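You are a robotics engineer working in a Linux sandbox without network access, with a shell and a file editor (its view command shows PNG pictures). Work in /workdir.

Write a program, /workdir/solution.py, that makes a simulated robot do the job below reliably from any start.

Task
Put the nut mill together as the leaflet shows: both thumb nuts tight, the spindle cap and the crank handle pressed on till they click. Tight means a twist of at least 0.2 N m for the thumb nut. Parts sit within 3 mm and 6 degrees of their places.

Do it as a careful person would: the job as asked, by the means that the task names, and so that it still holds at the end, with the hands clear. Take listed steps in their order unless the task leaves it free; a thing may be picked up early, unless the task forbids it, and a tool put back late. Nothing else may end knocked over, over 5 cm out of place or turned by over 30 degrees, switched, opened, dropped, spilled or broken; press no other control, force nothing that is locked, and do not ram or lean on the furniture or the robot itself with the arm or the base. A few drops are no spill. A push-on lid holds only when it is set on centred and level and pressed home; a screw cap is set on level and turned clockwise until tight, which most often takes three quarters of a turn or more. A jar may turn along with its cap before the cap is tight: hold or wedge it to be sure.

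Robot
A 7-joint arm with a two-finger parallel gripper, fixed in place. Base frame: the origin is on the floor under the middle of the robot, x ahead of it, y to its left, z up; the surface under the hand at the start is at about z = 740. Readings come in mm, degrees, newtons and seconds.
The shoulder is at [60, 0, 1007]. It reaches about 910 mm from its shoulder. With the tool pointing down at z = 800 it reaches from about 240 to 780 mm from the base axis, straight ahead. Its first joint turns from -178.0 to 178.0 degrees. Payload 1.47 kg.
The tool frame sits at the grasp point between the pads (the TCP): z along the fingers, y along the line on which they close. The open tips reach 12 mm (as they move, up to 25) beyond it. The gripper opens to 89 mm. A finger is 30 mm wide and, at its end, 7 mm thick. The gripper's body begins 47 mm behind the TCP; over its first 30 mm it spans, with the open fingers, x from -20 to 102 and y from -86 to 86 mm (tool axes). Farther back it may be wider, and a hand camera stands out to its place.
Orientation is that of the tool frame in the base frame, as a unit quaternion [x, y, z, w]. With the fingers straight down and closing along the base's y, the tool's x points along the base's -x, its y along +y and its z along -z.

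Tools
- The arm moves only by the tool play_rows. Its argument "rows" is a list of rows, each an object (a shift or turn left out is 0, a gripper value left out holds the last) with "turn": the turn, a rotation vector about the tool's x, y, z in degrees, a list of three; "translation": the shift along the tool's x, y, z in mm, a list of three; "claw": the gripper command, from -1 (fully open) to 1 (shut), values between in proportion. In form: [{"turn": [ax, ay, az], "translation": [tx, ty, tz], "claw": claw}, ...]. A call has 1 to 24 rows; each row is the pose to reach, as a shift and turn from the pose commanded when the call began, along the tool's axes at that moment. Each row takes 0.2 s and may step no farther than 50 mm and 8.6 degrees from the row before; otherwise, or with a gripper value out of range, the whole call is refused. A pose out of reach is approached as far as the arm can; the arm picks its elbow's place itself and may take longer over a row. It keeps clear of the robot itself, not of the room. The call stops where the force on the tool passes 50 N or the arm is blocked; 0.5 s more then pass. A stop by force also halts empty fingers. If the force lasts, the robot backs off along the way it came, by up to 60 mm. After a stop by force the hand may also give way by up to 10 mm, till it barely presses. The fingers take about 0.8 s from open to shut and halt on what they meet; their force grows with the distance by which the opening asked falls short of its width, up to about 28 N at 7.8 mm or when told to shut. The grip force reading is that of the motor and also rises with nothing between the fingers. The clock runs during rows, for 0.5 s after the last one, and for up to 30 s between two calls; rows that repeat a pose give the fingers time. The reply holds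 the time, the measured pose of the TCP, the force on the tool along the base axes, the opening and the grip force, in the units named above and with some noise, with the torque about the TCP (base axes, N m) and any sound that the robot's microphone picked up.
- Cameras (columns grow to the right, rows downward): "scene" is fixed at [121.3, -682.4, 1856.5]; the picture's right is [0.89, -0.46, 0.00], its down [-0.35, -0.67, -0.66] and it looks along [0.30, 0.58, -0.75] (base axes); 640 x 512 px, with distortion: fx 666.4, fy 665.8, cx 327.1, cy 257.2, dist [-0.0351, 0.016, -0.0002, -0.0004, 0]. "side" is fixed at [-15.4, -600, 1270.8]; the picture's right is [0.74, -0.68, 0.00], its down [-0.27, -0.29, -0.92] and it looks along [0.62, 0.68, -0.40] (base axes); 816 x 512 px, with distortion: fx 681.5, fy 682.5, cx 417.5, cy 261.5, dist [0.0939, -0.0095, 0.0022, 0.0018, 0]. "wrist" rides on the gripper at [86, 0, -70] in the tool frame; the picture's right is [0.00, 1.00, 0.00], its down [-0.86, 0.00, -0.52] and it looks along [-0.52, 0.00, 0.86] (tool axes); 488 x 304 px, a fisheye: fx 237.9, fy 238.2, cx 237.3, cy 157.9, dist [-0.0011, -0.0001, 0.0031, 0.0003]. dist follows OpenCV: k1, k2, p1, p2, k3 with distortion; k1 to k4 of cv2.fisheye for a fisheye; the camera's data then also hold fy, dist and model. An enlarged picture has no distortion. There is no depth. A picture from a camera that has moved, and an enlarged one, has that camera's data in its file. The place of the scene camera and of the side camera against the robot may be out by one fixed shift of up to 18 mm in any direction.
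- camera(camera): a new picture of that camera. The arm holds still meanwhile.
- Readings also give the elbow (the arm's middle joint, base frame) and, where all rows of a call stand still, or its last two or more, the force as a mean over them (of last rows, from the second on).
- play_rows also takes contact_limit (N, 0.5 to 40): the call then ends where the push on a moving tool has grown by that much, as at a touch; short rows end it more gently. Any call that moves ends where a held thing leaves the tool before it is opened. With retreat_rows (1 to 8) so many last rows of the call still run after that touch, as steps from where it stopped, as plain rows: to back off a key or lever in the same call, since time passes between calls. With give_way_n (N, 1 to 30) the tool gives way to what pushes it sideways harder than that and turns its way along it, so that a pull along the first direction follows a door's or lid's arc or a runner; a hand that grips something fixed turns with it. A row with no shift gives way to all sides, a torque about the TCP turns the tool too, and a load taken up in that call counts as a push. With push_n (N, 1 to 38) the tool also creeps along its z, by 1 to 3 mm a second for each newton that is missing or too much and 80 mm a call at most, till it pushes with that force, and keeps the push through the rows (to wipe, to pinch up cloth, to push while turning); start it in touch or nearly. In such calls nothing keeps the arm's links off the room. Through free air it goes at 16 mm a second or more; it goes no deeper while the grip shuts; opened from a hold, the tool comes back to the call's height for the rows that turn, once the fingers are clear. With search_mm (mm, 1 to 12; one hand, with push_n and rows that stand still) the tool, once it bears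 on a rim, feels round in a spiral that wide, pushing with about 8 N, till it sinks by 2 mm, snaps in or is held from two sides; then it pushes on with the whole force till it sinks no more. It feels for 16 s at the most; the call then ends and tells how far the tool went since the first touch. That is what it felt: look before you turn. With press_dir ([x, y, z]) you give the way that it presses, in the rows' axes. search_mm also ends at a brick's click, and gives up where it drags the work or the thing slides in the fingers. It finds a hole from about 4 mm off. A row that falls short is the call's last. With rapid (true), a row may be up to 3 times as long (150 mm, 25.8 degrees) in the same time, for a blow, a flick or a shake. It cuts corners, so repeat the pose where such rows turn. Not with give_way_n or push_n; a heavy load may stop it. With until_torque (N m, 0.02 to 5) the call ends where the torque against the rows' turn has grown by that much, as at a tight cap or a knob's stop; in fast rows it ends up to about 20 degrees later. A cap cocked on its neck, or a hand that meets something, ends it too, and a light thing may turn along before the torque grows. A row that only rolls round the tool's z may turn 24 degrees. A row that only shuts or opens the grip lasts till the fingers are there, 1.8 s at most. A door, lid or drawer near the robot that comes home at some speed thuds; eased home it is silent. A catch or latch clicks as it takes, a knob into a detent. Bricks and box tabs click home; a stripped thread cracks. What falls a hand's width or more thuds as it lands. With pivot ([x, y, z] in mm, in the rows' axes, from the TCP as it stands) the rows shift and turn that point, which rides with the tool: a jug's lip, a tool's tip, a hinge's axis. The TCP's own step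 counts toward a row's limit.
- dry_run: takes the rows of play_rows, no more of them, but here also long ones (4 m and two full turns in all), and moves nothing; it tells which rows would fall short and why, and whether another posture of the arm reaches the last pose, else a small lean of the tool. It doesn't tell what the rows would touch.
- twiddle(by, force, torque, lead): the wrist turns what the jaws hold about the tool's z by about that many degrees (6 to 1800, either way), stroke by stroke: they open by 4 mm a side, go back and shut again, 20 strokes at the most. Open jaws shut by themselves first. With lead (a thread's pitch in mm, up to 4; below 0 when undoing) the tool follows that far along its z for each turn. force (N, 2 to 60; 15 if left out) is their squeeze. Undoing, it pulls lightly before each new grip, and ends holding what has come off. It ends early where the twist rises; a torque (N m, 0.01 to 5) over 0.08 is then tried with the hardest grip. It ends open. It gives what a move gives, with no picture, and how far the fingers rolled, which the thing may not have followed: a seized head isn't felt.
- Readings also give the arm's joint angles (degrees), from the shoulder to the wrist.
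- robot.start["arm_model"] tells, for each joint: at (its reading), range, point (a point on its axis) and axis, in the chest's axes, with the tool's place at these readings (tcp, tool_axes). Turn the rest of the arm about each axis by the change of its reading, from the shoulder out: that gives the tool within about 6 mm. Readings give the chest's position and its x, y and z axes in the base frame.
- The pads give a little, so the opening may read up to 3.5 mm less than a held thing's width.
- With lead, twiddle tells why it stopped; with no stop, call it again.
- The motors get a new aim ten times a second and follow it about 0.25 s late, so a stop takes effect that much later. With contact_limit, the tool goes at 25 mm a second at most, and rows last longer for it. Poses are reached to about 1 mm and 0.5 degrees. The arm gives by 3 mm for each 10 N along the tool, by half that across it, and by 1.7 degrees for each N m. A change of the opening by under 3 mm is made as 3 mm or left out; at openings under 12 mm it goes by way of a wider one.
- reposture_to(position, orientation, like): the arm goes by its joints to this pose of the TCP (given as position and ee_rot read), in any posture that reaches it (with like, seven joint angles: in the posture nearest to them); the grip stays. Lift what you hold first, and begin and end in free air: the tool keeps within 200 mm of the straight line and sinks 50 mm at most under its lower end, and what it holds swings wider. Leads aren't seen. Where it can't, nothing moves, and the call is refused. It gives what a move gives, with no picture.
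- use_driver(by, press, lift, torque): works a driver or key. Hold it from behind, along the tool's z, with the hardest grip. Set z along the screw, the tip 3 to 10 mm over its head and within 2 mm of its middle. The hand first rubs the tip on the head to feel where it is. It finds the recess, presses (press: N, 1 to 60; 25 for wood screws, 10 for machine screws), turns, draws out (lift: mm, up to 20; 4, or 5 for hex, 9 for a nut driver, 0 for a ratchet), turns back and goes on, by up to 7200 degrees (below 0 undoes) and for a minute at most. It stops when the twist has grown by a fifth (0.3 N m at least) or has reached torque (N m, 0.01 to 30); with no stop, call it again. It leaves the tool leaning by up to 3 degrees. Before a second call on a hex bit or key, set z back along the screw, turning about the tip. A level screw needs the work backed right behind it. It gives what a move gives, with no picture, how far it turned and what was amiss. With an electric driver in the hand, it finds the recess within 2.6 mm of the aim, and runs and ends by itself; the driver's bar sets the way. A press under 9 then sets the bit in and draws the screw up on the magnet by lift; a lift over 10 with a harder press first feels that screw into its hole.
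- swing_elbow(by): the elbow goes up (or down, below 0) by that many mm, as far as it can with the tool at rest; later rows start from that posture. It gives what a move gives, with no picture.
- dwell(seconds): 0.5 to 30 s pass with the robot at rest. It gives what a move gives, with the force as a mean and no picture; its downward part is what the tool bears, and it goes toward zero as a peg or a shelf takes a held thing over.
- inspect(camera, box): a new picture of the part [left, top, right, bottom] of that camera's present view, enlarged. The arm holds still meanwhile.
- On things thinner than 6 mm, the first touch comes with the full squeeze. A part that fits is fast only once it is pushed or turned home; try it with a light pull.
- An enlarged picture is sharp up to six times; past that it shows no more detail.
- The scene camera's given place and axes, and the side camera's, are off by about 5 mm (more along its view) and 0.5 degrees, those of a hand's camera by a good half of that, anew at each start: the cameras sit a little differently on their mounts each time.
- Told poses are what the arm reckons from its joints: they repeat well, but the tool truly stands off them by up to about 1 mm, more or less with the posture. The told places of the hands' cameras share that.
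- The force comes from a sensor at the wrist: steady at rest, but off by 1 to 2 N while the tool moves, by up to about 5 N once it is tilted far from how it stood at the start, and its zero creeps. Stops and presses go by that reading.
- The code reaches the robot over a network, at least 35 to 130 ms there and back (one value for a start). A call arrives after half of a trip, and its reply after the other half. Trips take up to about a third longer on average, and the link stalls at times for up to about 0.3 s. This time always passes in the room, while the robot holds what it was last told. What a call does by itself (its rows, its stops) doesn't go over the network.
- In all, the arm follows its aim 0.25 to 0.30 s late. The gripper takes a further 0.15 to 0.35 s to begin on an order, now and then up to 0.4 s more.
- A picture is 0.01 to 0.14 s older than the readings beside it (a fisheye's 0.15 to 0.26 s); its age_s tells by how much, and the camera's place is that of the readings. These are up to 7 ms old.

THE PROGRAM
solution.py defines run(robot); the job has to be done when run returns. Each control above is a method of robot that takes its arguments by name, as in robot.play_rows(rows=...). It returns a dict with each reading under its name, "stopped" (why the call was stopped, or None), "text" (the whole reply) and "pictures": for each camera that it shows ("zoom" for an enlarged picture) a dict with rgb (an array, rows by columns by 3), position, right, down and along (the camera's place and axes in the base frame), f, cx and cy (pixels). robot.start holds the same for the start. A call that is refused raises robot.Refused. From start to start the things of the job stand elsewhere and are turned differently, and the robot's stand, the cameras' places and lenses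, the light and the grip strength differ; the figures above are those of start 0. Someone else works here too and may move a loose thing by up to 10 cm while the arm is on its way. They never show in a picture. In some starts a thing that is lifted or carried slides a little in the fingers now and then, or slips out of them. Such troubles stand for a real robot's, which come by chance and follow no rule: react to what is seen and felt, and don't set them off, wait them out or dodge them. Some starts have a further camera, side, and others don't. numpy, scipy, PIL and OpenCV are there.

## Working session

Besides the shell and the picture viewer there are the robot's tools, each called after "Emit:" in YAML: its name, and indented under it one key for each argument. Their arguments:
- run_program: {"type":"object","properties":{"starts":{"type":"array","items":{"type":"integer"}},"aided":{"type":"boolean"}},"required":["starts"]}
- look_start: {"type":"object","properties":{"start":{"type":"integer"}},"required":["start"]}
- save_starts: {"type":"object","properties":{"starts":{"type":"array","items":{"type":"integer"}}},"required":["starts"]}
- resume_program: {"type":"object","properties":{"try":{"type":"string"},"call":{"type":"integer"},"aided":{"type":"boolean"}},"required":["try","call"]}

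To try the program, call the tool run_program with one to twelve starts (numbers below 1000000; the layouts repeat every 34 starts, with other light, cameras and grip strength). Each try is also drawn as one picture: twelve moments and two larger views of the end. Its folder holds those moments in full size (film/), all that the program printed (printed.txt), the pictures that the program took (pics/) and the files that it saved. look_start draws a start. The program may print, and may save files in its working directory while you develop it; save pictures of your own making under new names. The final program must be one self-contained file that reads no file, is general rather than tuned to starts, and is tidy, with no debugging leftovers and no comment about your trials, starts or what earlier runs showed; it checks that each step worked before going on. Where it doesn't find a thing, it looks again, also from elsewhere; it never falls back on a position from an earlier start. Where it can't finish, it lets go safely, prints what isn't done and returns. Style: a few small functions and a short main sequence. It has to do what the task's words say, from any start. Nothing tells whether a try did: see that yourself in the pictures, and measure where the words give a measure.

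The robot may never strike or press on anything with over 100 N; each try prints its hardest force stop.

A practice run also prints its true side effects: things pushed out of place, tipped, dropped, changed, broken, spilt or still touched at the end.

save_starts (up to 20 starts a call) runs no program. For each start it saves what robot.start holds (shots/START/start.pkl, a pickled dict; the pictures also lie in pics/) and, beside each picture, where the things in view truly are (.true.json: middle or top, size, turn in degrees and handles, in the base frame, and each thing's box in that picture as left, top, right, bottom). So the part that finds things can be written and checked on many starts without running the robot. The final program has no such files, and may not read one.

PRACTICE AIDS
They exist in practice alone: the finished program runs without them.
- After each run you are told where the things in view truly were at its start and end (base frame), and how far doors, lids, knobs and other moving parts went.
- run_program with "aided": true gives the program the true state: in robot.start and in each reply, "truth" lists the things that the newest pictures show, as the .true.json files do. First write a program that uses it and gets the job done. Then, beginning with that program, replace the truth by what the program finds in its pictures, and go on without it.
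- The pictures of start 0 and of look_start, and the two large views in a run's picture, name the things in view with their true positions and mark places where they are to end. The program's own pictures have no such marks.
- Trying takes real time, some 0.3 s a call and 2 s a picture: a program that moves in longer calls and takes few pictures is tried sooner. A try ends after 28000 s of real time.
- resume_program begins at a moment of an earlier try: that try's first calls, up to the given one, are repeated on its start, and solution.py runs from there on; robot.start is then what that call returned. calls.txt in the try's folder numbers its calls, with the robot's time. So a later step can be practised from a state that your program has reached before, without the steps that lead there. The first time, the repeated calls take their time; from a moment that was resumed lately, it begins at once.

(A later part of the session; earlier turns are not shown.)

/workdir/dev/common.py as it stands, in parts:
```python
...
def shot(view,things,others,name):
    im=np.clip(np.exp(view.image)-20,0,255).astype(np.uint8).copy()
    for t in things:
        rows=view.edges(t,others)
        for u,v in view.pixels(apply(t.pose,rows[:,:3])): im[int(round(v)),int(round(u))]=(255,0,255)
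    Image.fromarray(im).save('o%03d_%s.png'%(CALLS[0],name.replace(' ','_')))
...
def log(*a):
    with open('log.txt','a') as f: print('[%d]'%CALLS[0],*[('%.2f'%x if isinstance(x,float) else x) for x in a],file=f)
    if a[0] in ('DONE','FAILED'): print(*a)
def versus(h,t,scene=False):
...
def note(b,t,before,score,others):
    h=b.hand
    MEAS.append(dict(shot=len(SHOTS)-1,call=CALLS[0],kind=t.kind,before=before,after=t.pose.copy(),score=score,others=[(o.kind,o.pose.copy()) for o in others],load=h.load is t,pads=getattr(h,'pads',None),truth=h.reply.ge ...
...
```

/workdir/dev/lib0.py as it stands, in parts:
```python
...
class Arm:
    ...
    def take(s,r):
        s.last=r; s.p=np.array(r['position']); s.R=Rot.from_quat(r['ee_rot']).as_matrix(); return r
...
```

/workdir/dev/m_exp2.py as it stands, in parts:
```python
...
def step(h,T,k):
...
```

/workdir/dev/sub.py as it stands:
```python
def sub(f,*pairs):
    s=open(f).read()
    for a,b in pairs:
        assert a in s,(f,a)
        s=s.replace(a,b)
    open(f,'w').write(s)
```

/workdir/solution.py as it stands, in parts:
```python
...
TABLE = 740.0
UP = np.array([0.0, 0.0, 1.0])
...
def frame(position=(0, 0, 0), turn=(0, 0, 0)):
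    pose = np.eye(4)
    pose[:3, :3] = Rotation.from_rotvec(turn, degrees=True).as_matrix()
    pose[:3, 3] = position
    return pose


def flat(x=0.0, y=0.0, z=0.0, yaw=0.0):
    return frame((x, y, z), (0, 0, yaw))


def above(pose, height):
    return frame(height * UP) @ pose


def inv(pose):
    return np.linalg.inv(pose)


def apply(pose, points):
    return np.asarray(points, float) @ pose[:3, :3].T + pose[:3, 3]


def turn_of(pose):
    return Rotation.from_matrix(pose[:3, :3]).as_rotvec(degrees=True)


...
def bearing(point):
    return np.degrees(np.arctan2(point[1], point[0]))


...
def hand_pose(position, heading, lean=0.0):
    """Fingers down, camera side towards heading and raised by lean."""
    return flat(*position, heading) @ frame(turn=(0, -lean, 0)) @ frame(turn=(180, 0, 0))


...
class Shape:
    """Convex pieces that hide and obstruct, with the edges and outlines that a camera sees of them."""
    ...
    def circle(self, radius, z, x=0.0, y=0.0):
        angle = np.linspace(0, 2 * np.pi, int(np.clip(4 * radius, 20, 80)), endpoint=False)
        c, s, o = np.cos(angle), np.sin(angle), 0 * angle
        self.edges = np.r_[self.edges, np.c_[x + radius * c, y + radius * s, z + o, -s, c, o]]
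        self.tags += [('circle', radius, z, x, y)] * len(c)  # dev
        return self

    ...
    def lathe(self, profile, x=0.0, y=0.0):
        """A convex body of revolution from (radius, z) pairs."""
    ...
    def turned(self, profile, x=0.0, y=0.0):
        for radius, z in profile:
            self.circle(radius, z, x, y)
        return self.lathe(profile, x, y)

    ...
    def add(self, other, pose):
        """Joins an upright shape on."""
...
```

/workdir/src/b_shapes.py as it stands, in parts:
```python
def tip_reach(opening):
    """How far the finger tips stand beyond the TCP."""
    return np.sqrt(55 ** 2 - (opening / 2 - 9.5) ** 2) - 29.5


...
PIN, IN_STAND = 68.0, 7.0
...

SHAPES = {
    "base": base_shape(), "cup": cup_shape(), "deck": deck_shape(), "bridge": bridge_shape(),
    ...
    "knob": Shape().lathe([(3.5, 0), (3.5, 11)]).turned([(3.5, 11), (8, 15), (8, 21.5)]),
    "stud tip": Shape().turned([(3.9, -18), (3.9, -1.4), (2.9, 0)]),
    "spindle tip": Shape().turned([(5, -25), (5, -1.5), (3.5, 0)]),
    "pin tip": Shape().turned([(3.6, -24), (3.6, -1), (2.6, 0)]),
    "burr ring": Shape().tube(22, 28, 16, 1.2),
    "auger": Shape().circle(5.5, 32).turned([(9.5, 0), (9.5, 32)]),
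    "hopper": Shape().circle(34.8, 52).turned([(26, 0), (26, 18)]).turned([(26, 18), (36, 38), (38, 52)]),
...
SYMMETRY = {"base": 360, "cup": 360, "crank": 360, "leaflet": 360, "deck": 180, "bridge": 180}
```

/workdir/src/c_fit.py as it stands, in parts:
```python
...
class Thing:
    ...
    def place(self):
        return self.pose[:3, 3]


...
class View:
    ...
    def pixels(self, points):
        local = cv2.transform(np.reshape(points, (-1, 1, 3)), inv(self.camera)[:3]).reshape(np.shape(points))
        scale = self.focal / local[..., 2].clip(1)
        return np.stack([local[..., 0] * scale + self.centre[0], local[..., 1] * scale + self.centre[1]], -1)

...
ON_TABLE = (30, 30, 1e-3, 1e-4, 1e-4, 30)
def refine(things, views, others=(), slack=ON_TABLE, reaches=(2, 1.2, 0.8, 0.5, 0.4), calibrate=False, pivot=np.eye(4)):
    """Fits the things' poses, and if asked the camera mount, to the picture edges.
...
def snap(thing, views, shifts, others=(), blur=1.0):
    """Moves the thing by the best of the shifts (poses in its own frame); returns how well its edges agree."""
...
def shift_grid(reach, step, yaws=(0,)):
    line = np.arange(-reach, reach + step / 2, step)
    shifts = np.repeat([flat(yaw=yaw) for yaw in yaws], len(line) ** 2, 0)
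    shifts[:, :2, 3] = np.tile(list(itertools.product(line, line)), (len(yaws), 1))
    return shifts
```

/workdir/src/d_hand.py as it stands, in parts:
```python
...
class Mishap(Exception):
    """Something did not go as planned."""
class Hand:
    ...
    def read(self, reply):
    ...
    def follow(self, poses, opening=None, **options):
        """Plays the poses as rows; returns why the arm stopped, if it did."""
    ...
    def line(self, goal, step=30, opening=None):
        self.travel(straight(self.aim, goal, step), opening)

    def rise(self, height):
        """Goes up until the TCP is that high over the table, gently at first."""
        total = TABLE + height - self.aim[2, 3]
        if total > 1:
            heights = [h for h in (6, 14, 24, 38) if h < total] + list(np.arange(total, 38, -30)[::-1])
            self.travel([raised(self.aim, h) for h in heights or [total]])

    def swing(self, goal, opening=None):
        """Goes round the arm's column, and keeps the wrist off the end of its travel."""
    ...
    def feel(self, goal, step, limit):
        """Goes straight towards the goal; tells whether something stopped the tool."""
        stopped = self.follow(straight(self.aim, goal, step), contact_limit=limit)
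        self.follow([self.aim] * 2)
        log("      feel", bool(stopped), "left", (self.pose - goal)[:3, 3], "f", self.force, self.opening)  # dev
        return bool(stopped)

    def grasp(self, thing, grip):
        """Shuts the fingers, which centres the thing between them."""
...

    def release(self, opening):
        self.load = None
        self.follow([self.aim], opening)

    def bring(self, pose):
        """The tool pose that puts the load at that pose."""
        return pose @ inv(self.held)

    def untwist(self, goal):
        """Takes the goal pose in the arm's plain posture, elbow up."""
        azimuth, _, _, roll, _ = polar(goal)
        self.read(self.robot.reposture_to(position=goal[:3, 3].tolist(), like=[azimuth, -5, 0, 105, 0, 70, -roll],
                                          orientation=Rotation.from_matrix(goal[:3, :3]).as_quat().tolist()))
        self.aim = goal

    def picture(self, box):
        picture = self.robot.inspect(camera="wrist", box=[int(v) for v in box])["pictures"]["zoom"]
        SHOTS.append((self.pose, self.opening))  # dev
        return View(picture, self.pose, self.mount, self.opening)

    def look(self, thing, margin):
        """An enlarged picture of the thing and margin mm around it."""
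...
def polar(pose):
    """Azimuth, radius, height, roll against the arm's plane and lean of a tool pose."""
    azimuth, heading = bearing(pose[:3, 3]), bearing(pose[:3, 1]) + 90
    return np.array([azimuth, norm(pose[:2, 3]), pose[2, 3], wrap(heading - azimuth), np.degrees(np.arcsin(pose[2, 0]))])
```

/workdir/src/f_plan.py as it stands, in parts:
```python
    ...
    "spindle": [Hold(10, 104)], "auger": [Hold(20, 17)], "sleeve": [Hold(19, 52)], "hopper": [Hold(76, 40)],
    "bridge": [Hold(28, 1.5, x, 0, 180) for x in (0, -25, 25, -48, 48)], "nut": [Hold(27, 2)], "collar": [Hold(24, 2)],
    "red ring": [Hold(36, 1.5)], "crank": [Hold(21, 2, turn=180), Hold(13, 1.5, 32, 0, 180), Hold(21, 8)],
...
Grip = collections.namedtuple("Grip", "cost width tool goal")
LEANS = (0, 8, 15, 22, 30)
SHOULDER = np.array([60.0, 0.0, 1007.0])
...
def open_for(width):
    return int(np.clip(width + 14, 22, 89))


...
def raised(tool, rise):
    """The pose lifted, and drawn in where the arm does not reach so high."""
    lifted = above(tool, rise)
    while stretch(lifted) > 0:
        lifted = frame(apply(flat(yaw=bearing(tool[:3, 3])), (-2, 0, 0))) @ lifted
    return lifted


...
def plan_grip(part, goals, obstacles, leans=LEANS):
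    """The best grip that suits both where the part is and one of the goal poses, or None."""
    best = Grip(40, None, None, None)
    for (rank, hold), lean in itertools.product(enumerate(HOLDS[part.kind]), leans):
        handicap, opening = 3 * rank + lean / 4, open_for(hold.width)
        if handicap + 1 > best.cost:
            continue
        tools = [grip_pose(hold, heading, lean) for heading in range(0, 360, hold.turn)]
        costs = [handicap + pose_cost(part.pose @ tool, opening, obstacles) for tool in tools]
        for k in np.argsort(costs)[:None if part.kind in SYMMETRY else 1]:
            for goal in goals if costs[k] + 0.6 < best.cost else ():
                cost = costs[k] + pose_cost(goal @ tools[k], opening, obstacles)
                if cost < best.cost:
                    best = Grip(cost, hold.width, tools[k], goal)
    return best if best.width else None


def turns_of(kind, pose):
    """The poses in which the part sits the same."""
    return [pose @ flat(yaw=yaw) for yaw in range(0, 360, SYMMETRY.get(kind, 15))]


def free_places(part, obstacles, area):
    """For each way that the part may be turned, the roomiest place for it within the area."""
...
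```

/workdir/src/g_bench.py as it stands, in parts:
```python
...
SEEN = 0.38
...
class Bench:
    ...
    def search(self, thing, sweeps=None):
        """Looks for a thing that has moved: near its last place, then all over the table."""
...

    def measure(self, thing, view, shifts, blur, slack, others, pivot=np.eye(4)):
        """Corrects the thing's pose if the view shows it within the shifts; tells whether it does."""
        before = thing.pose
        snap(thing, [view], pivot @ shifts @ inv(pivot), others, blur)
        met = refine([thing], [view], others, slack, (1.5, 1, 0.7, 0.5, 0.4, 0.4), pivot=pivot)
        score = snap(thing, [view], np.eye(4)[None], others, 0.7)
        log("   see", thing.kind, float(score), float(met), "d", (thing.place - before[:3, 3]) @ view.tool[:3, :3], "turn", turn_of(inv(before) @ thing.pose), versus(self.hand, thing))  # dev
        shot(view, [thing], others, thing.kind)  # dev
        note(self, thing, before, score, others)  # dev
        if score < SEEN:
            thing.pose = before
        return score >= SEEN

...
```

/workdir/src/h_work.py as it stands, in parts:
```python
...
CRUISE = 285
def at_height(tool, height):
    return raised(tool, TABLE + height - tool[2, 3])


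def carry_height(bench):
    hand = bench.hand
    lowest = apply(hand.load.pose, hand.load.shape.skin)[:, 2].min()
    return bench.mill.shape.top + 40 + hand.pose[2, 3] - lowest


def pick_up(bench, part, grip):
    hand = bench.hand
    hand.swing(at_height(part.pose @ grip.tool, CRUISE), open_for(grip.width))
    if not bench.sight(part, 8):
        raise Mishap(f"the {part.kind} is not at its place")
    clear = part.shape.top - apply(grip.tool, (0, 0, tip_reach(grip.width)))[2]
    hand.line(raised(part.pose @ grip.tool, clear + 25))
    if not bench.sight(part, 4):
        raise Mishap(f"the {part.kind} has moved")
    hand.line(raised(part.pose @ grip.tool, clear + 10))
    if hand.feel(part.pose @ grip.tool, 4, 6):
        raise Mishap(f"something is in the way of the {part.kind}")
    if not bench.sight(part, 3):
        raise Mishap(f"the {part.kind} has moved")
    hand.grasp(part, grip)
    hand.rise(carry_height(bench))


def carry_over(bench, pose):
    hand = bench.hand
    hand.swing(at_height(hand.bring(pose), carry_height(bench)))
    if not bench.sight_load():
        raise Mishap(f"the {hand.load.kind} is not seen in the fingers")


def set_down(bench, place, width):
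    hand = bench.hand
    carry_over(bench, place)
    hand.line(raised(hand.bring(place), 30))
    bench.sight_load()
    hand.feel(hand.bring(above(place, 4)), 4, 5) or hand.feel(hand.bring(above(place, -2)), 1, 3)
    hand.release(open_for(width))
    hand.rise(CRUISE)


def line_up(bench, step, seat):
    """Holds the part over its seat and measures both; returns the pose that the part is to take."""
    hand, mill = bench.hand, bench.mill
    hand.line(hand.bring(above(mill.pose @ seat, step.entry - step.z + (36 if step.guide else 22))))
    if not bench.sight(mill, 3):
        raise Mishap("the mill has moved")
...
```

```bash
cd /workdir; python3 - <<'E'
exec(open('dev/sub.py').read())
sub('src/f_plan.py',('for x in (0, -25, 25, -48, 48)]','for x in (0, -48, 48, -56, 56)]'),('LEANS = (0, 8, 15, 22, 30)','LEANS = (0, 8, 15, 22, 30, 38)'),
 ('handicap, opening = 3 * rank + lean / 4','handicap, opening = 3 * rank ** 0.5 + lean / 4'),
 ('return int(np.clip(width + 14, 22, 89))','return int(np.clip(width + 12, 20, 89))'))
sub('src/b_shapes.py',
 ('''    "stud tip": Shape().turned([(3.9, -18), (3.9, -1.4), (2.9, 0)]),
    "spindle tip": Shape().turned([(5, -25), (5, -1.5), (3.5, 0)]),
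    "pin tip": Shape().turned([(3.6, -24), (3.6, -1), (2.6, 0)]),
''','''    "stud tip": tip_shape(3.9, 2.9, 1.4), "spindle tip": tip_shape(5, 3.5, 1.5), "pin tip": tip_shape(3.5, 2.6, 1),
'''),
 ('''SHAPES = {''','''def tip_shape(radius, face, chamfer):
    return Shape().circle(radius, -chamfer).circle(face, 0).lathe([(radius, -20), (radius, -chamfer), (face, 0)])


SHAPES = {'''),
 ('''Shape().circle(5.5, 32).turned([(9.5, 0), (9.5, 32)])''','''Shape().circle(5.5, 31.2).circle(6.3, 32).turned([(9.4, 1), (9.5, 32)])'''))
sub('src/c_fit.py',('''        local = cv2.transform(np.reshape(points, (-1, 1, 3)), inv(self.camera)[:3]).reshape(np.shape(points))
''','''        local = cv2.transform(np.reshape(points, (-1, 1, 3)), inv(self.camera)[:3]).reshape(np.shape(points))
'''))
sub('dev/common.py',("        for u,v in view.pixels(apply(t.pose,rows[:,:3])):","        for u,v in view.pixels(apply(t.pose,rows[:,:3])) if len(rows) else ():"))
sub('src/d_hand.py',('''    def picture(self, box):''','''    def twisted(self):
        """Whether the elbow has drifted out of the plane between shoulder and tool."""
        return abs(apply(flat(yaw=-bearing(self.pose[:3, 3])), self.reply["elbow"])[1]) > 45

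    def picture(self, box):'''))
s=open('src/g_bench.py').read()
s=s[:s.index('    def measure(self')]+'''    def measure(self, thing, view, shifts, slack, others, blur=0.7, pivot=np.eye(4)):
        """How well the view shows the thing within the shifts of its pose, and in which pose it does."""
        trial = Thing(thing.kind, thing.pose, thing.shape)
        snap(trial, [view], pivot @ shifts @ inv(pivot), others, blur)
        met = refine([trial], [view], others, slack, (2, 1.5, 1, 0.7, 0.5, 0.4, 0.4), pivot=pivot)
        score = snap(trial, [view], np.eye(4)[None], others, 0.7)
        log("   see", thing.kind, float(score), float(met), "d", (trial.place - thing.place) @ view.tool[:3, :3], "turn", turn_of(inv(thing.pose) @ trial.pose), versus(self.hand, trial))  # dev
        shot(view, [trial], others, thing.kind)  # dev
        note(self, trial, thing.pose, score, others)  # dev
        return score, trial.pose

    def sight(self, thing, reach, others=None):
        """Measures a resting thing that is at most reach mm off; tells whether it was seen."""
        shifts = shift_grid(reach, reach / 8, np.arange(-3, 3.1) if thing.kind in SYMMETRY else [0])
        view = self.hand.look(thing, reach + 6)
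        score, pose = self.measure(thing, view, shifts, ON_TABLE, others or self.others(thing), max(reach / 7, 0.6))
        if score > SEEN:
            thing.pose = pose
        return score > SEEN

    def sight_load(self):
        """Measures how the load sits in the fingers. It may have slid down, or, less likely, askew."""
        hand, load = self.hand, self.hand.load
        view = hand.look(load, 16)
        down = np.array([flat(z=z) for z in np.arange(-13, 3, 0.5)])
        score, pose = self.measure(load, view, down, (0.07, 1, 3, 0.3, 0.2, 1), [self.mill], pivot=hand.pads)
        askew = np.array([frame((x, 0, z), (0, pitch, 0)) for x in range(-6, 7) for z in range(-20, 4) for pitch in range(-18, 19, 2)])
        rival, other = self.measure(load, view, askew, (3, 1, 3, 0.5, 2, 1), [self.mill], pivot=hand.pads)
        if max(score, rival) < SEEN:
            raise Mishap(f"the {load.kind} is not seen in the fingers")
        load.pose = other if rival > score + 0.1 or score < SEEN else pose
        hand.held = inv(hand.pose) @ load.pose

    def sight_on_mill(self, part, seat, span):
        """Looks for the part on its seat and up to span mm above; returns its height there, or None."""
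        trial = Thing(part.kind, self.mill.pose @ seat)
        view, slack = self.hand.look(trial, 10 + span / 2), (0.1, 0.1, 1, 0.1, 0.1, 2)
        seated = self.measure(trial, view, shift_grid(2 if part.kind == "cup" else 0.5, 0.5), slack, [self.mill])
        high = self.measure(trial, view, np.array([flat(z=z) for z in np.arange(4, span, 0.5)]), slack, [self.mill])
        score, pose = high if high[0] > seated[0] + 0.05 else seated
        log("SEAT", part.kind, float(seated[0]), float(high[0]), (inv(trial.pose) @ pose)[:3, 3], versus(self.hand, trial, True))  # dev
        if score < SEEN:
            return None
        part.pose = pose
        return pose[2, 3] - trial.place[2]


'''
open('src/g_bench.py','w').write(s)
s=open('src/h_work.py').read()
s=s[:s.index('def pick_up')]+'''def pick_up(bench, part, grip):
    hand = bench.hand
    hand.swing(at_height(part.pose @ grip.tool, CRUISE), open_for(grip.width))
    clear = part.shape.top - apply(grip.tool, (0, 0, tip_reach(grip.width)))[2]
    if not bench.sight(part, 8):
        raise Mishap(f"the {part.kind} is not at its place")
    hand.line(raised(part.pose @ grip.tool, clear + 25))
    if not bench.sight(part, 4):
        raise Mishap(f"the {part.kind} has moved")
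    hand.line(raised(part.pose @ grip.tool, clear + 10))
    if hand.feel(part.pose @ grip.tool, 4, 6):
        raise Mishap(f"something is in the way of the {part.kind}")
    if not bench.sight(part, 3):
        raise Mishap(f"the {part.kind} has moved")
    hand.grasp(part, grip)
    hand.rise(carry_height(bench))


def carry_over(bench, pose):
    bench.hand.swing(at_height(bench.hand.bring(pose), carry_height(bench)))
    bench.sight_load()


def set_down(bench, place):
    hand = bench.hand
    carry_over(bench, place)
    hand.line(raised(hand.bring(place), 30))
    bench.sight_load()
    if not hand.feel(hand.bring(above(place, 6)), 4, 5):
        hand.feel(hand.bring(above(place, -1.5)), 1, 4)
    hand.release()
    hand.rise(CRUISE)


def line_up(bench, step, seat):
    """Holds the part over its seat and measures both; returns the pose that the part is to take."""
    hand, mill = bench.hand, bench.mill
    hand.line(hand.bring(above(mill.pose @ seat, step.entry - step.z + (36 if step.guide else 22))))
    if not bench.sight(mill, 3):
        raise Mishap("the mill has moved")
    goal = mill.pose @ seat
    tip = step.guide and Thing(step.guide, flat(*goal[:2, 3], TABLE + step.entry))
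    if tip and bench.sight(tip, 4, [hand.load]):
        goal[:2, 3] = tip.place[:2]
    bench.sight_load()
    return goal


def lower(hand, step, goal):
    """Lowers the part until it is stopped or at its seat; returns how far above the seat it is."""
    entry, end = step.entry - step.z, step.short or -1.5
    hand.line(hand.bring(above(goal, entry + 12)))
    for height, pace, limit in ((entry - 6, 1.2, 4), (end + 7, 4, 8), (end, 1, 6)):
        height = max(height, end)
        if goal[2, 3] + height < hand.load.place[2] - 1 and hand.feel(hand.bring(above(goal, height)), pace, limit):
            break
    log("   lowered to", float(hand.load.place[2] - goal[2, 3]))  # dev
    return hand.load.place[2] - goal[2, 3]


def insert(bench, step, seat):
    hand, mill = bench.hand, bench.mill
    start = flat(y=-5) @ seat if step.kind == "cup" else seat
    carry_over(bench, mill.pose @ start)
    if not bench.sight(mill, 8):
        bench.search(mill)
        carry_over(bench, mill.pose @ start)
    for _ in range(3):
        goal = line_up(bench, step, start)
        gap = lower(hand, step, goal)
        if gap < step.short + 2.5 or (step.kind in ("nut", "cap", "handle") and gap < step.entry - step.z - 1):
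            break
        hand.feel(above(hand.aim, step.entry - step.z - gap + 10), 4, 20)
    else:
        raise Mishap(f"the {step.kind} does not go in")
    if step.kind == "cup":
        hand.line(above(hand.aim, 2))
        hand.feel(frame(5 * mill.pose[:3, 1]) @ hand.aim, 1, 3)
    if step.kind == "nut":
        hand.load = None
        for _ in range(5):
            stopped = hand.read(hand.robot.twiddle(by=1800, force=15, torque=0.3, lead=1.25))
            hand.aim = hand.pose
            if stopped:
                break
    if step.kind in ("cap", "handle"):
        hand.feel(hand.bring(above(goal, -10)), 1, 30)
        log("   pressed", float(hand.load.place[2] - goal[2, 3]), hand.heard, hand.reply.keys())  # dev
        hand.line(above(hand.pose, 0))


def seats_for(bench, step):
    return turns_of(step.kind, above(bench.mill.pose @ flat(step.x, 0, step.z), step.short))


def fit(bench, step):
    hand = bench.hand
    if step.kind == "spindle":
        for stand in [t for t in bench.things if t.kind == "stand"]:
            bench.things.append(Thing("spindle", above(stand.pose, IN_STAND)))
            stand.kind, stand.shape = "empty stand", SHAPES["empty stand"]
    part = next(t for t in bench.things if t.kind == step.kind)
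    for _ in range(5):
        try:
            if hand.twisted():
                log("UNTWIST", hand.joints)  # dev
                hand.swing(hand_pose(bench.mill.place + 360 * UP, bearing(bench.mill.place)))
                hand.untwist(hand.aim)
            others, seats = bench.others(part), seats_for(bench, step)
            grip = plan_grip(part, seats, others, (0,) if step.kind == "nut" else LEANS)
            if grip is None:
                places = [p for p in free_places(part, others, bench.area) if plan_grip(Thing(part.kind, p), seats, others, (0,))]
                grip = plan_grip(part, places, others)
                if grip is None:
                    break
                log("regrip", step.kind, float(grip.cost), polar(part.pose @ grip.tool), polar(grip.goal @ grip.tool))  # dev
                pick_up(bench, part, grip)
                set_down(bench, grip.goal)
                continue
            log("plan", step.kind, float(grip.cost), polar(part.pose @ grip.tool), polar(grip.goal @ grip.tool))  # dev
            seat = inv(bench.mill.pose) @ above(grip.goal, -step.short)
            pick_up(bench, part, grip)
            insert(bench, step, seat)
            hand.release()
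            hand.line(above(hand.aim, 25), 8)
            bench.sight_on_mill(part, seat, 20)
            hand.rise(max(CRUISE, bench.mill.shape.top + 70))
            bench.things.remove(part)
            bench.mill.shape.add(part.shape, seat)
            return
        except Mishap as mishap:
            log("MISHAP", mishap, bool(hand.load), "hand at", (inv(bench.mill.pose) @ hand.pose)[:3, 3], versus(hand, part, True))  # dev
            if hand.load:
                raise
            hand.release()
            bench.search(part)
    raise Mishap(f"the {step.kind} could not be fitted")


'''
open('src/h_work.py','w').write(s)
sub('src/d_hand.py',('''    def release(self, opening):
        self.load = None
        self.follow([self.aim], opening)
''','''    def release(self):
        self.load = None
        self.follow([self.aim], open_for(self.opening))
'''))
E
dev/build.sh dev/common.py dev/m_full.py; cat > /tmp/lint.sh <<'E'
python3 - <<'F'
import ast,builtins
t=ast.parse(open('/workdir/solution.py').read())
d=set(dir(builtins))
for n in ast.walk(t):
    if isinstance(n,(ast.FunctionDef,ast.ClassDef)): d.add(n.name)
    elif isinstance(n,ast.arg): d.add(n.arg)
    elif isinstance(n,ast.Name) and isinstance(n.ctx,ast.Store): d.add(n.id)
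    elif isinstance(n,ast.alias): d.add((n.asname or n.name).split('.')[0])
    elif isinstance(n,ast.ExceptHandler) and n.name: d.add(n.name)
print('undefined:',{n.id for n in ast.walk(t) if isinstance(n,ast.Name) and n.id not in d})
F
E
cp /tmp/lint.sh dev/lint.sh; bash dev/lint.sh
```

```text
undefined: set()
```

Emit:
run_program:
  starts: [1,2,6,9]
  aided: true

```text
start 1: the program ran to its end; ended at 1229 s after 548 calls; force stops 0; side effects: none; picture: runs/015_start1/film.png
truly, at the start (base frame, mm): nut mill base middle [438.0, 68.0, 825.0], turned 107.0 degrees; meal cup middle [648.0, 264.0, 764.0], turned -82.0 degrees; mill deck middle [785.0, 252.0, 750.0], turned -83.0 degrees; burr ring middle [619.0, -122.0, 754.0], turned 4.0 degrees; burr spindle middle [819.0, 133.0, 813.0], turned -87.0 degrees; feed auger middle [501.0, -212.0, 756.0], turned -140.0 degrees; copper hopper middle [751.0, -184.0, 766.0], turned -86.0 degrees; spacer sleeve middle [826.0, 28.0, 777.0], turned -99.0 degrees; spacer sleeve middle [751.0, -116.0, 777.0], turned -84.0 degrees; mill bridge middle [738.0, 19.0, 744.0], turned 93.0 degrees; blue thrust collar middle [684.0, -87.0, 746.0], turned -73.0 degrees; red setting ring middle [592.0, -197.0, 745.0], turned -143.0 degrees; mill crank middle [494.0, -79.0, 756.0], turned -61.0 degrees; thumb nut middle [513.0, 229.0, 747.0], turned 50.0 degrees; thumb nut middle [563.0, 79.0, 747.0], turned -73.0 degrees; spindle cap middle [565.0, -17.0, 749.0], turned 170.0 degrees
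truly, at the end (base frame, mm): nut mill base middle [438.0, 68.0, 825.0], turned 107.0 degrees; meal cup middle [449.0, 71.0, 776.0], turned 107.0 degrees; mill deck middle [437.0, 67.0, 816.0], turned -73.0 degrees; burr ring middle [438.0, 68.0, 826.0], turned -54.0 degrees; burr spindle middle [437.0, 68.0, 874.0], turned -75.0 degrees; feed auger middle [437.0, 68.0, 857.0], turned -76.0 degrees; copper hopper middle [438.0, 68.0, 853.0], turned -99.0 degrees; spacer sleeve middle [423.0, 116.0, 849.0], turned -157.0 degrees; spacer sleeve middle [453.0, 20.0, 849.0], turned -37.0 degrees; mill bridge middle [438.0, 68.0, 890.0], turned 107.0 degrees; blue thrust collar middle [437.0, 68.0, 900.0], turned -148.0 degrees; red setting ring middle [437.0, 69.0, 912.0], turned -173.0 degrees; mill crank middle [428.0, 101.0, 931.0], turned 105.0 degrees; thumb nut middle [453.0, 20.0, 901.0], turned -81.0 degrees; thumb nut middle [423.0, 116.0, 901.0], turned 174.0 degrees; spindle cap middle [437.0, 70.0, 944.0], turned 180.0 degrees
DONE

start 2: the program ran to its end; ended at 468 s after 304 calls; force stops 0; side effects: mill bridge is still touched; picture: runs/015_start2/film.png
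truly, at the start (base frame, mm): nut mill base middle [596.0, 113.0, 825.0], turned -2.0 degrees; meal cup middle [424.0, 324.0, 764.0], turned -49.0 degrees; mill deck middle [651.0, 329.0, 750.0], turned -99.0 degrees; burr ring middle [395.0, 78.0, 754.0], turned -85.0 degrees; burr spindle middle [767.0, 263.0, 813.0], turned -92.0 degrees; feed auger middle [603.0, -46.0, 756.0], turned 71.0 degrees; copper hopper middle [700.0, -56.0, 766.0], turned 12.0 degrees; spacer sleeve middle [746.0, 122.0, 777.0], turned -107.0 degrees; spacer sleeve middle [741.0, 29.0, 777.0], turned -85.0 degrees; mill bridge middle [700.0, 124.0, 744.0], turned -85.0 degrees; blue thrust collar middle [337.0, -9.0, 746.0], turned -167.0 degrees; red setting ring middle [610.0, -110.0, 745.0], turned 109.0 degrees; mill crank middle [522.0, -93.0, 756.0], turned 75.0 degrees; thumb nut middle [448.0, 147.0, 747.0], turned -44.0 degrees; thumb nut middle [541.0, 331.0, 747.0], turned 12.0 degrees; spindle cap middle [552.0, 231.0, 749.0], turned 58.0 degrees
truly, at the end (base frame, mm): nut mill base middle [596.0, 113.0, 825.0], turned -2.0 degrees; meal cup middle [596.0, 102.0, 776.0], turned -2.0 degrees; mill deck middle [597.0, 113.0, 816.0], turned 178.0 degrees; burr ring middle [597.0, 114.0, 826.0], turned -86.0 degrees; burr spindle middle [581.0, 116.0, 874.0], turned -109.0 degrees; feed auger middle [585.0, 115.0, 858.0], turned 100.0 degrees; copper hopper middle [597.0, 115.0, 853.0], turned 23.0 degrees; spacer sleeve middle [646.0, 111.0, 849.0], turned -105.0 degrees; spacer sleeve middle [546.0, 115.0, 849.0], turned -57.0 degrees; mill bridge middle [572.0, 115.0, 939.0], turned 178.0 degrees; blue thrust collar middle [337.0, -9.0, 746.0], turned -167.0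 degrees; red setting ring middle [610.0, -110.0, 745.0], turned 109.0 degrees; mill crank middle [522.0, -93.0, 756.0], turned 75.0 degrees; thumb nut middle [448.0, 147.0, 747.0], turned -44.0 degrees; thumb nut middle [541.0, 331.0, 747.0], turned 12.0 degrees; spindle cap middle [552.0, 231.0, 749.0], turned 58.0 degrees
FAILED the bridge is not seen in the fingers

start 6: the program ran to its end; ended at 1178 s after 599 calls; force stops 0; side effects: none; picture: runs/015_start6/film.png
truly, at the start (base frame, mm): nut mill base middle [593.0, 10.0, 825.0], turned -97.0 degrees; meal cup middle [575.0, 258.0, 764.0], turned -91.0 degrees; mill deck middle [738.0, 246.0, 750.0], turned -98.0 degrees; burr ring middle [700.0, -121.0, 754.0], turned 103.0 degrees; burr spindle middle [668.0, 135.0, 813.0], turned -127.0 degrees; feed auger middle [619.0, -107.0, 756.0], turned -162.0 degrees; copper hopper middle [784.0, -219.0, 766.0], turned -150.0 degrees; spacer sleeve middle [779.0, -6.0, 777.0], turned -72.0 degrees; spacer sleeve middle [696.0, -34.0, 777.0], turned -73.0 degrees; mill bridge middle [758.0, 98.0, 744.0], turned -71.0 degrees; blue thrust collar middle [461.0, 149.0, 746.0], turned -179.0 degrees; red setting ring middle [491.0, -207.0, 745.0], turned -174.0 degrees; mill crank middle [470.0, 5.0, 756.0], turned -57.0 degrees; thumb nut middle [390.0, 110.0, 747.0], turned 11.0 degrees; thumb nut middle [571.0, 125.0, 747.0], turned 152.0 degrees; spindle cap middle [587.0, -190.0, 749.0], turned -35.0 degrees
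truly, at the end (base frame, mm): nut mill base middle [593.0, 10.0, 825.0], turned -97.0 degrees; meal cup middle [582.0, 12.0, 776.0], turned -97.0 degrees; mill deck middle [593.0, 9.0, 816.0], turned -96.0 degrees; burr ring middle [593.0, 10.0, 826.0], turned -175.0 degrees; burr spindle middle [594.0, 10.0, 874.0], turned -149.0 degrees; feed auger middle [593.0, 10.0, 857.0], turned 133.0 degrees; copper hopper middle [593.0, 11.0, 853.0], turned -110.0 degrees; spacer sleeve middle [587.0, -39.0, 849.0], turned 26.0 degrees; spacer sleeve middle [600.0, 60.0, 849.0], turned -19.0 degrees; mill bridge middle [593.0, 10.0, 890.0], turned 83.0 degrees; blue thrust collar middle [594.0, 9.0, 900.0], turned -112.0 degrees; red setting ring middle [594.0, 9.0, 912.0], turned -91.0 degrees; mill crank middle [590.0, -24.0, 932.0], turned -97.0 degrees; thumb nut middle [587.0, -39.0, 901.0], turned 54.0 degrees; thumb nut middle [600.0, 60.0, 901.0], turned 124.0 degrees; spindle cap middle [594.0, 9.0, 943.0], turned -11.0 degrees
DONE

start 9: the program ran to its end; ended at 1146 s after 555 calls; force stops 0; side effects: none; picture: runs/015_start9/film.png
truly, at the start (base frame, mm): nut mill base middle [577.0, 153.0, 825.0], turned -89.0 degrees; meal cup middle [575.0, 365.0, 764.0], turned -85.0 degrees; mill deck middle [723.0, 357.0, 750.0], turned -93.0 degrees; burr ring middle [541.0, 270.0, 754.0], turned -109.0 degrees; burr spindle middle [764.0, 222.0, 813.0], turned -94.0 degrees; feed auger middle [458.0, 57.0, 756.0], turned -109.0 degrees; copper hopper middle [578.0, -32.0, 766.0], turned 116.0 degrees; spacer sleeve middle [778.0, 121.0, 777.0], turned -74.0 degrees; spacer sleeve middle [690.0, -50.0, 777.0], turned -57.0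 degrees; mill bridge middle [725.0, 99.0, 744.0], turned -84.0 degrees; blue thrust collar middle [665.0, 45.0, 746.0], turned 60.0 degrees; red setting ring middle [673.0, -130.0, 745.0], turned -37.0 degrees; mill crank middle [439.0, 129.0, 756.0], turned -31.0 degrees; thumb nut middle [477.0, 297.0, 747.0], turned -60.0 degrees; thumb nut middle [695.0, 207.0, 747.0], turned 37.0 degrees; spindle cap middle [385.0, 60.0, 749.0], turned -19.0 degrees
truly, at the end (base frame, mm): nut mill base middle [577.0, 153.0, 825.0], turned -89.0 degrees; meal cup middle [565.0, 152.0, 776.0], turned -89.0 degrees; mill deck middle [577.0, 152.0, 816.0], turned -88.0 degrees; burr ring middle [577.0, 152.0, 826.0], turned -137.0 degrees; burr spindle middle [577.0, 152.0, 874.0], turned -83.0 degrees; feed auger middle [577.0, 152.0, 857.0], turned -64.0 degrees; copper hopper middle [576.0, 152.0, 853.0], turned 164.0 degrees; spacer sleeve middle [578.0, 103.0, 849.0], turned -43.0 degrees; spacer sleeve middle [576.0, 203.0, 849.0], turned 4.0 degrees; mill bridge middle [577.0, 152.0, 890.0], turned -89.0 degrees; blue thrust collar middle [578.0, 152.0, 900.0], turned -162.0 degrees; red setting ring middle [578.0, 151.0, 912.0], turned 64.0 degrees; mill crank middle [595.0, 123.0, 932.0], turned -58.0 degrees; thumb nut middle [576.0, 203.0, 901.0], turned -27.0 degrees; thumb nut middle [578.0, 103.0, 901.0], turned 87.0 degrees; spindle cap middle [578.0, 151.0, 943.0], turned 7.0 degrees
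DONE
```

```bash
cd /workdir; ls; ls src dev runs; wc -l src/*.py; cat src/h_work.py
```

```text
dev
pics
runs
shots
solution.py
src
start0
dev:
build.sh
common.py
dv.py
layout0.pkl
layout1.pkl
layout11.pkl
layout12.pkl
layout14.pkl
layout2.pkl
layout4.pkl
layout6.pkl
layout8.pkl
layout9.pkl
lib0.py
lint.sh
m_exp1.py
m_exp2.py
m_full.py
m_grip.py
m_survey.py
m_tip.py
meas0.py
meas1.py
meas2.py
meas3.py
meas4.py
meas5.py
mont.py
sub.py
t_cal.py
t_crops.py
t_find.py
t_plan.py
t_slide.py
t_stat.py
t_x.py

runs:
001_start0
003_start0
004_start0
005_start0
006_start0
006_start8
007_start0
008_start0
009_start0
009_start1
009_start11
009_start12
009_start14
009_start2
009_start4
009_start6
009_start8
009_start9
010_start0
011_start0
011_start4
011_start6
011_start9
012_start0
012_start4
012_start6
013_start0
014_start0
014_start4
014_start9
015_start1
015_start2
015_start6
015_start9

src:
a_geom.py
b_shapes.py
c_fit.py
d_hand.py
e_find.py
f_plan.py
g_bench.py
h_work.py
  183 src/a_geom.py
   98 src/b_shapes.py
  163 src/c_fit.py
  135 src/d_hand.py
  141 src/e_find.py
  107 src/f_plan.py
  129 src/g_bench.py
  168 src/h_work.py
 1124 total
# ---------------------------------------------------------------- handling parts

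# A step: the seat on the base, the height at which the part meets the mill, the tip that it goes over,
# and how far above the seat the palm makes the hand let go.
Step = collections.namedtuple("Step", "kind x z entry guide short", defaults=(None, 0))
SPINDLE_TOP = 200.0
STEPS = [
    Step("cup", 0, 12, 66), Step("deck", 0, 66, STUD_TOP), Step("burr ring", 0, 72, 87),
    Step("spindle", 0, 68, 100), Step("auger", 0, 102, SPINDLE_TOP, "spindle tip", 11),
    Step("sleeve", -STUD, 72, STUD_TOP, "stud tip"), Step("sleeve", STUD, 72, STUD_TOP, "stud tip"),
    Step("hopper", 0, 87, SPINDLE_TOP, None, 11), Step("bridge", 0, 146, SPINDLE_TOP),
    Step("nut", -STUD, 154, STUD_TOP, "stud tip"), Step("nut", STUD, 154, STUD_TOP, "stud tip"),
    Step("collar", 0, 154, SPINDLE_TOP, "spindle tip"), Step("red ring", 0, 166, SPINDLE_TOP, "spindle tip"),
    Step("crank", 0, 177, SPINDLE_TOP, "spindle tip"), Step("cap", 0, 192, SPINDLE_TOP, "spindle tip"),
    Step("handle", PIN, 184, 210, "pin tip"),
]
CRUISE = 285


def at_height(tool, height):
    return raised(tool, TABLE + height - tool[2, 3])


def carry_height(bench):
    hand = bench.hand
    lowest = apply(hand.load.pose, hand.load.shape.skin)[:, 2].min()
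    return bench.mill.shape.top + 40 + hand.pose[2, 3] - lowest


def pick_up(bench, part, grip):
    hand = bench.hand
    hand.swing(at_height(part.pose @ grip.tool, CRUISE), open_for(grip.width))
    clear = part.shape.top - apply(grip.tool, (0, 0, tip_reach(grip.width)))[2]
    if not bench.sight(part, 8):
        raise Mishap(f"the {part.kind} is not at its place")
    hand.line(raised(part.pose @ grip.tool, clear + 25))
    if not bench.sight(part, 4):
        raise Mishap(f"the {part.kind} has moved")
    hand.line(raised(part.pose @ grip.tool, clear + 10))
    if hand.feel(part.pose @ grip.tool, 4, 6):
        raise Mishap(f"something is in the way of the {part.kind}")
    if not bench.sight(part, 3):
        raise Mishap(f"the {part.kind} has moved")
    hand.grasp(part, grip)
    hand.rise(carry_height(bench))


def carry_over(bench, pose):
    bench.hand.swing(at_height(bench.hand.bring(pose), carry_height(bench)))
    bench.sight_load()


def set_down(bench, place):
    hand = bench.hand
    carry_over(bench, place)
    hand.line(raised(hand.bring(place), 30))
    bench.sight_load()
    if not hand.feel(hand.bring(above(place, 6)), 4, 5):
        hand.feel(hand.bring(above(place, -1.5)), 1, 4)
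    hand.release()
    hand.rise(CRUISE)


def line_up(bench, step, seat):
    """Holds the part over its seat and measures both; returns the pose that the part is to take."""
    hand, mill = bench.hand, bench.mill
    hand.line(hand.bring(above(mill.pose @ seat, step.entry - step.z + (36 if step.guide else 22))))
    if not bench.sight(mill, 3):
        raise Mishap("the mill has moved")
    goal = mill.pose @ seat
    tip = step.guide and Thing(step.guide, flat(*goal[:2, 3], TABLE + step.entry))
    if tip and bench.sight(tip, 4, [hand.load]):
        goal[:2, 3] = tip.place[:2]
    bench.sight_load()
    return goal


def lower(hand, step, goal):
    """Lowers the part until it is stopped or at its seat; returns how far above the seat it is."""
    entry, end = step.entry - step.z, step.short or -1.5
    hand.line(hand.bring(above(goal, entry + 12)))
    for height, pace, limit in ((entry - 6, 1.2, 4), (end + 7, 4, 8), (end, 1, 6)):
        height = max(height, end)
        if goal[2, 3] + height < hand.load.place[2] - 1 and hand.feel(hand.bring(above(goal, height)), pace, limit):
            break
    log("   lowered to", float(hand.load.place[2] - goal[2, 3]))  # dev
    return hand.load.place[2] - goal[2, 3]


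def insert(bench, step, seat):
    hand, mill = bench.hand, bench.mill
    start = flat(y=-5) @ seat if step.kind == "cup" else seat
    carry_over(bench, mill.pose @ start)
    if not bench.sight(mill, 8):
        bench.search(mill)
        carry_over(bench, mill.pose @ start)
    for _ in range(3):
        goal = line_up(bench, step, start)
        gap = lower(hand, step, goal)
        if gap < step.short + 2.5 or (step.kind in ("nut", "cap", "handle") and gap < step.entry - step.z - 1):
            break
        hand.feel(above(hand.aim, step.entry - step.z - gap + 10), 4, 20)
    else:
        raise Mishap(f"the {step.kind} does not go in")
    if step.kind == "cup":
        hand.line(above(hand.aim, 2))
        hand.feel(frame(5 * mill.pose[:3, 1]) @ hand.aim, 1, 3)
    if step.kind == "nut":
        hand.load = None
        for _ in range(5):
            stopped = hand.read(hand.robot.twiddle(by=1800, force=15, torque=0.3, lead=1.25))
            hand.aim = hand.pose
            if stopped:
                break
    if step.kind in ("cap", "handle"):
        hand.feel(hand.bring(above(goal, -10)), 1, 30)
        log("   pressed", float(hand.load.place[2] - goal[2, 3]), hand.heard, hand.reply.keys())  # dev
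        hand.line(above(hand.pose, 0))


def seats_for(bench, step):
    return turns_of(step.kind, above(bench.mill.pose @ flat(step.x, 0, step.z), step.short))


def fit(bench, step):
    hand = bench.hand
    if step.kind == "spindle":
        for stand in [t for t in bench.things if t.kind == "stand"]:
            bench.things.append(Thing("spindle", above(stand.pose, IN_STAND)))
            stand.kind, stand.shape = "empty stand", SHAPES["empty stand"]
    part = next(t for t in bench.things if t.kind == step.kind)
    for _ in range(5):
        try:
            if hand.twisted():
                log("UNTWIST", hand.joints)  # dev
                hand.swing(hand_pose(bench.mill.place + 360 * UP, bearing(bench.mill.place)))
                hand.untwist(hand.aim)
            others, seats = bench.others(part), seats_for(bench, step)
            grip = plan_grip(part, seats, others, (0,) if step.kind == "nut" else LEANS)
            if grip is None:
                places = [p for p in free_places(part, others, bench.area) if plan_grip(Thing(part.kind, p), seats, others, (0,))]
                grip = plan_grip(part, places, others)
                if grip is None:
                    break
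                log("regrip", step.kind, float(grip.cost), polar(part.pose @ grip.tool), polar(grip.goal @ grip.tool))  # dev
                pick_up(bench, part, grip)
                set_down(bench, grip.goal)
                continue
            log("plan", step.kind, float(grip.cost), polar(part.pose @ grip.tool), polar(grip.goal @ grip.tool))  # dev
            seat = inv(bench.mill.pose) @ above(grip.goal, -step.short)
            pick_up(bench, part, grip)
            insert(bench, step, seat)
            hand.release()
            hand.line(above(hand.aim, 25), 8)
            bench.sight_on_mill(part, seat, 20)
            hand.rise(max(CRUISE, bench.mill.shape.top + 70))
            bench.things.remove(part)
            bench.mill.shape.add(part.shape, seat)
            return
        except Mishap as mishap:
            log("MISHAP", mishap, bool(hand.load), "hand at", (inv(bench.mill.pose) @ hand.pose)[:3, 3], versus(hand, part, True))  # dev
            if hand.load:
                raise
            hand.release()
            bench.search(part)
    raise Mishap(f"the {step.kind} could not be fitted")
```

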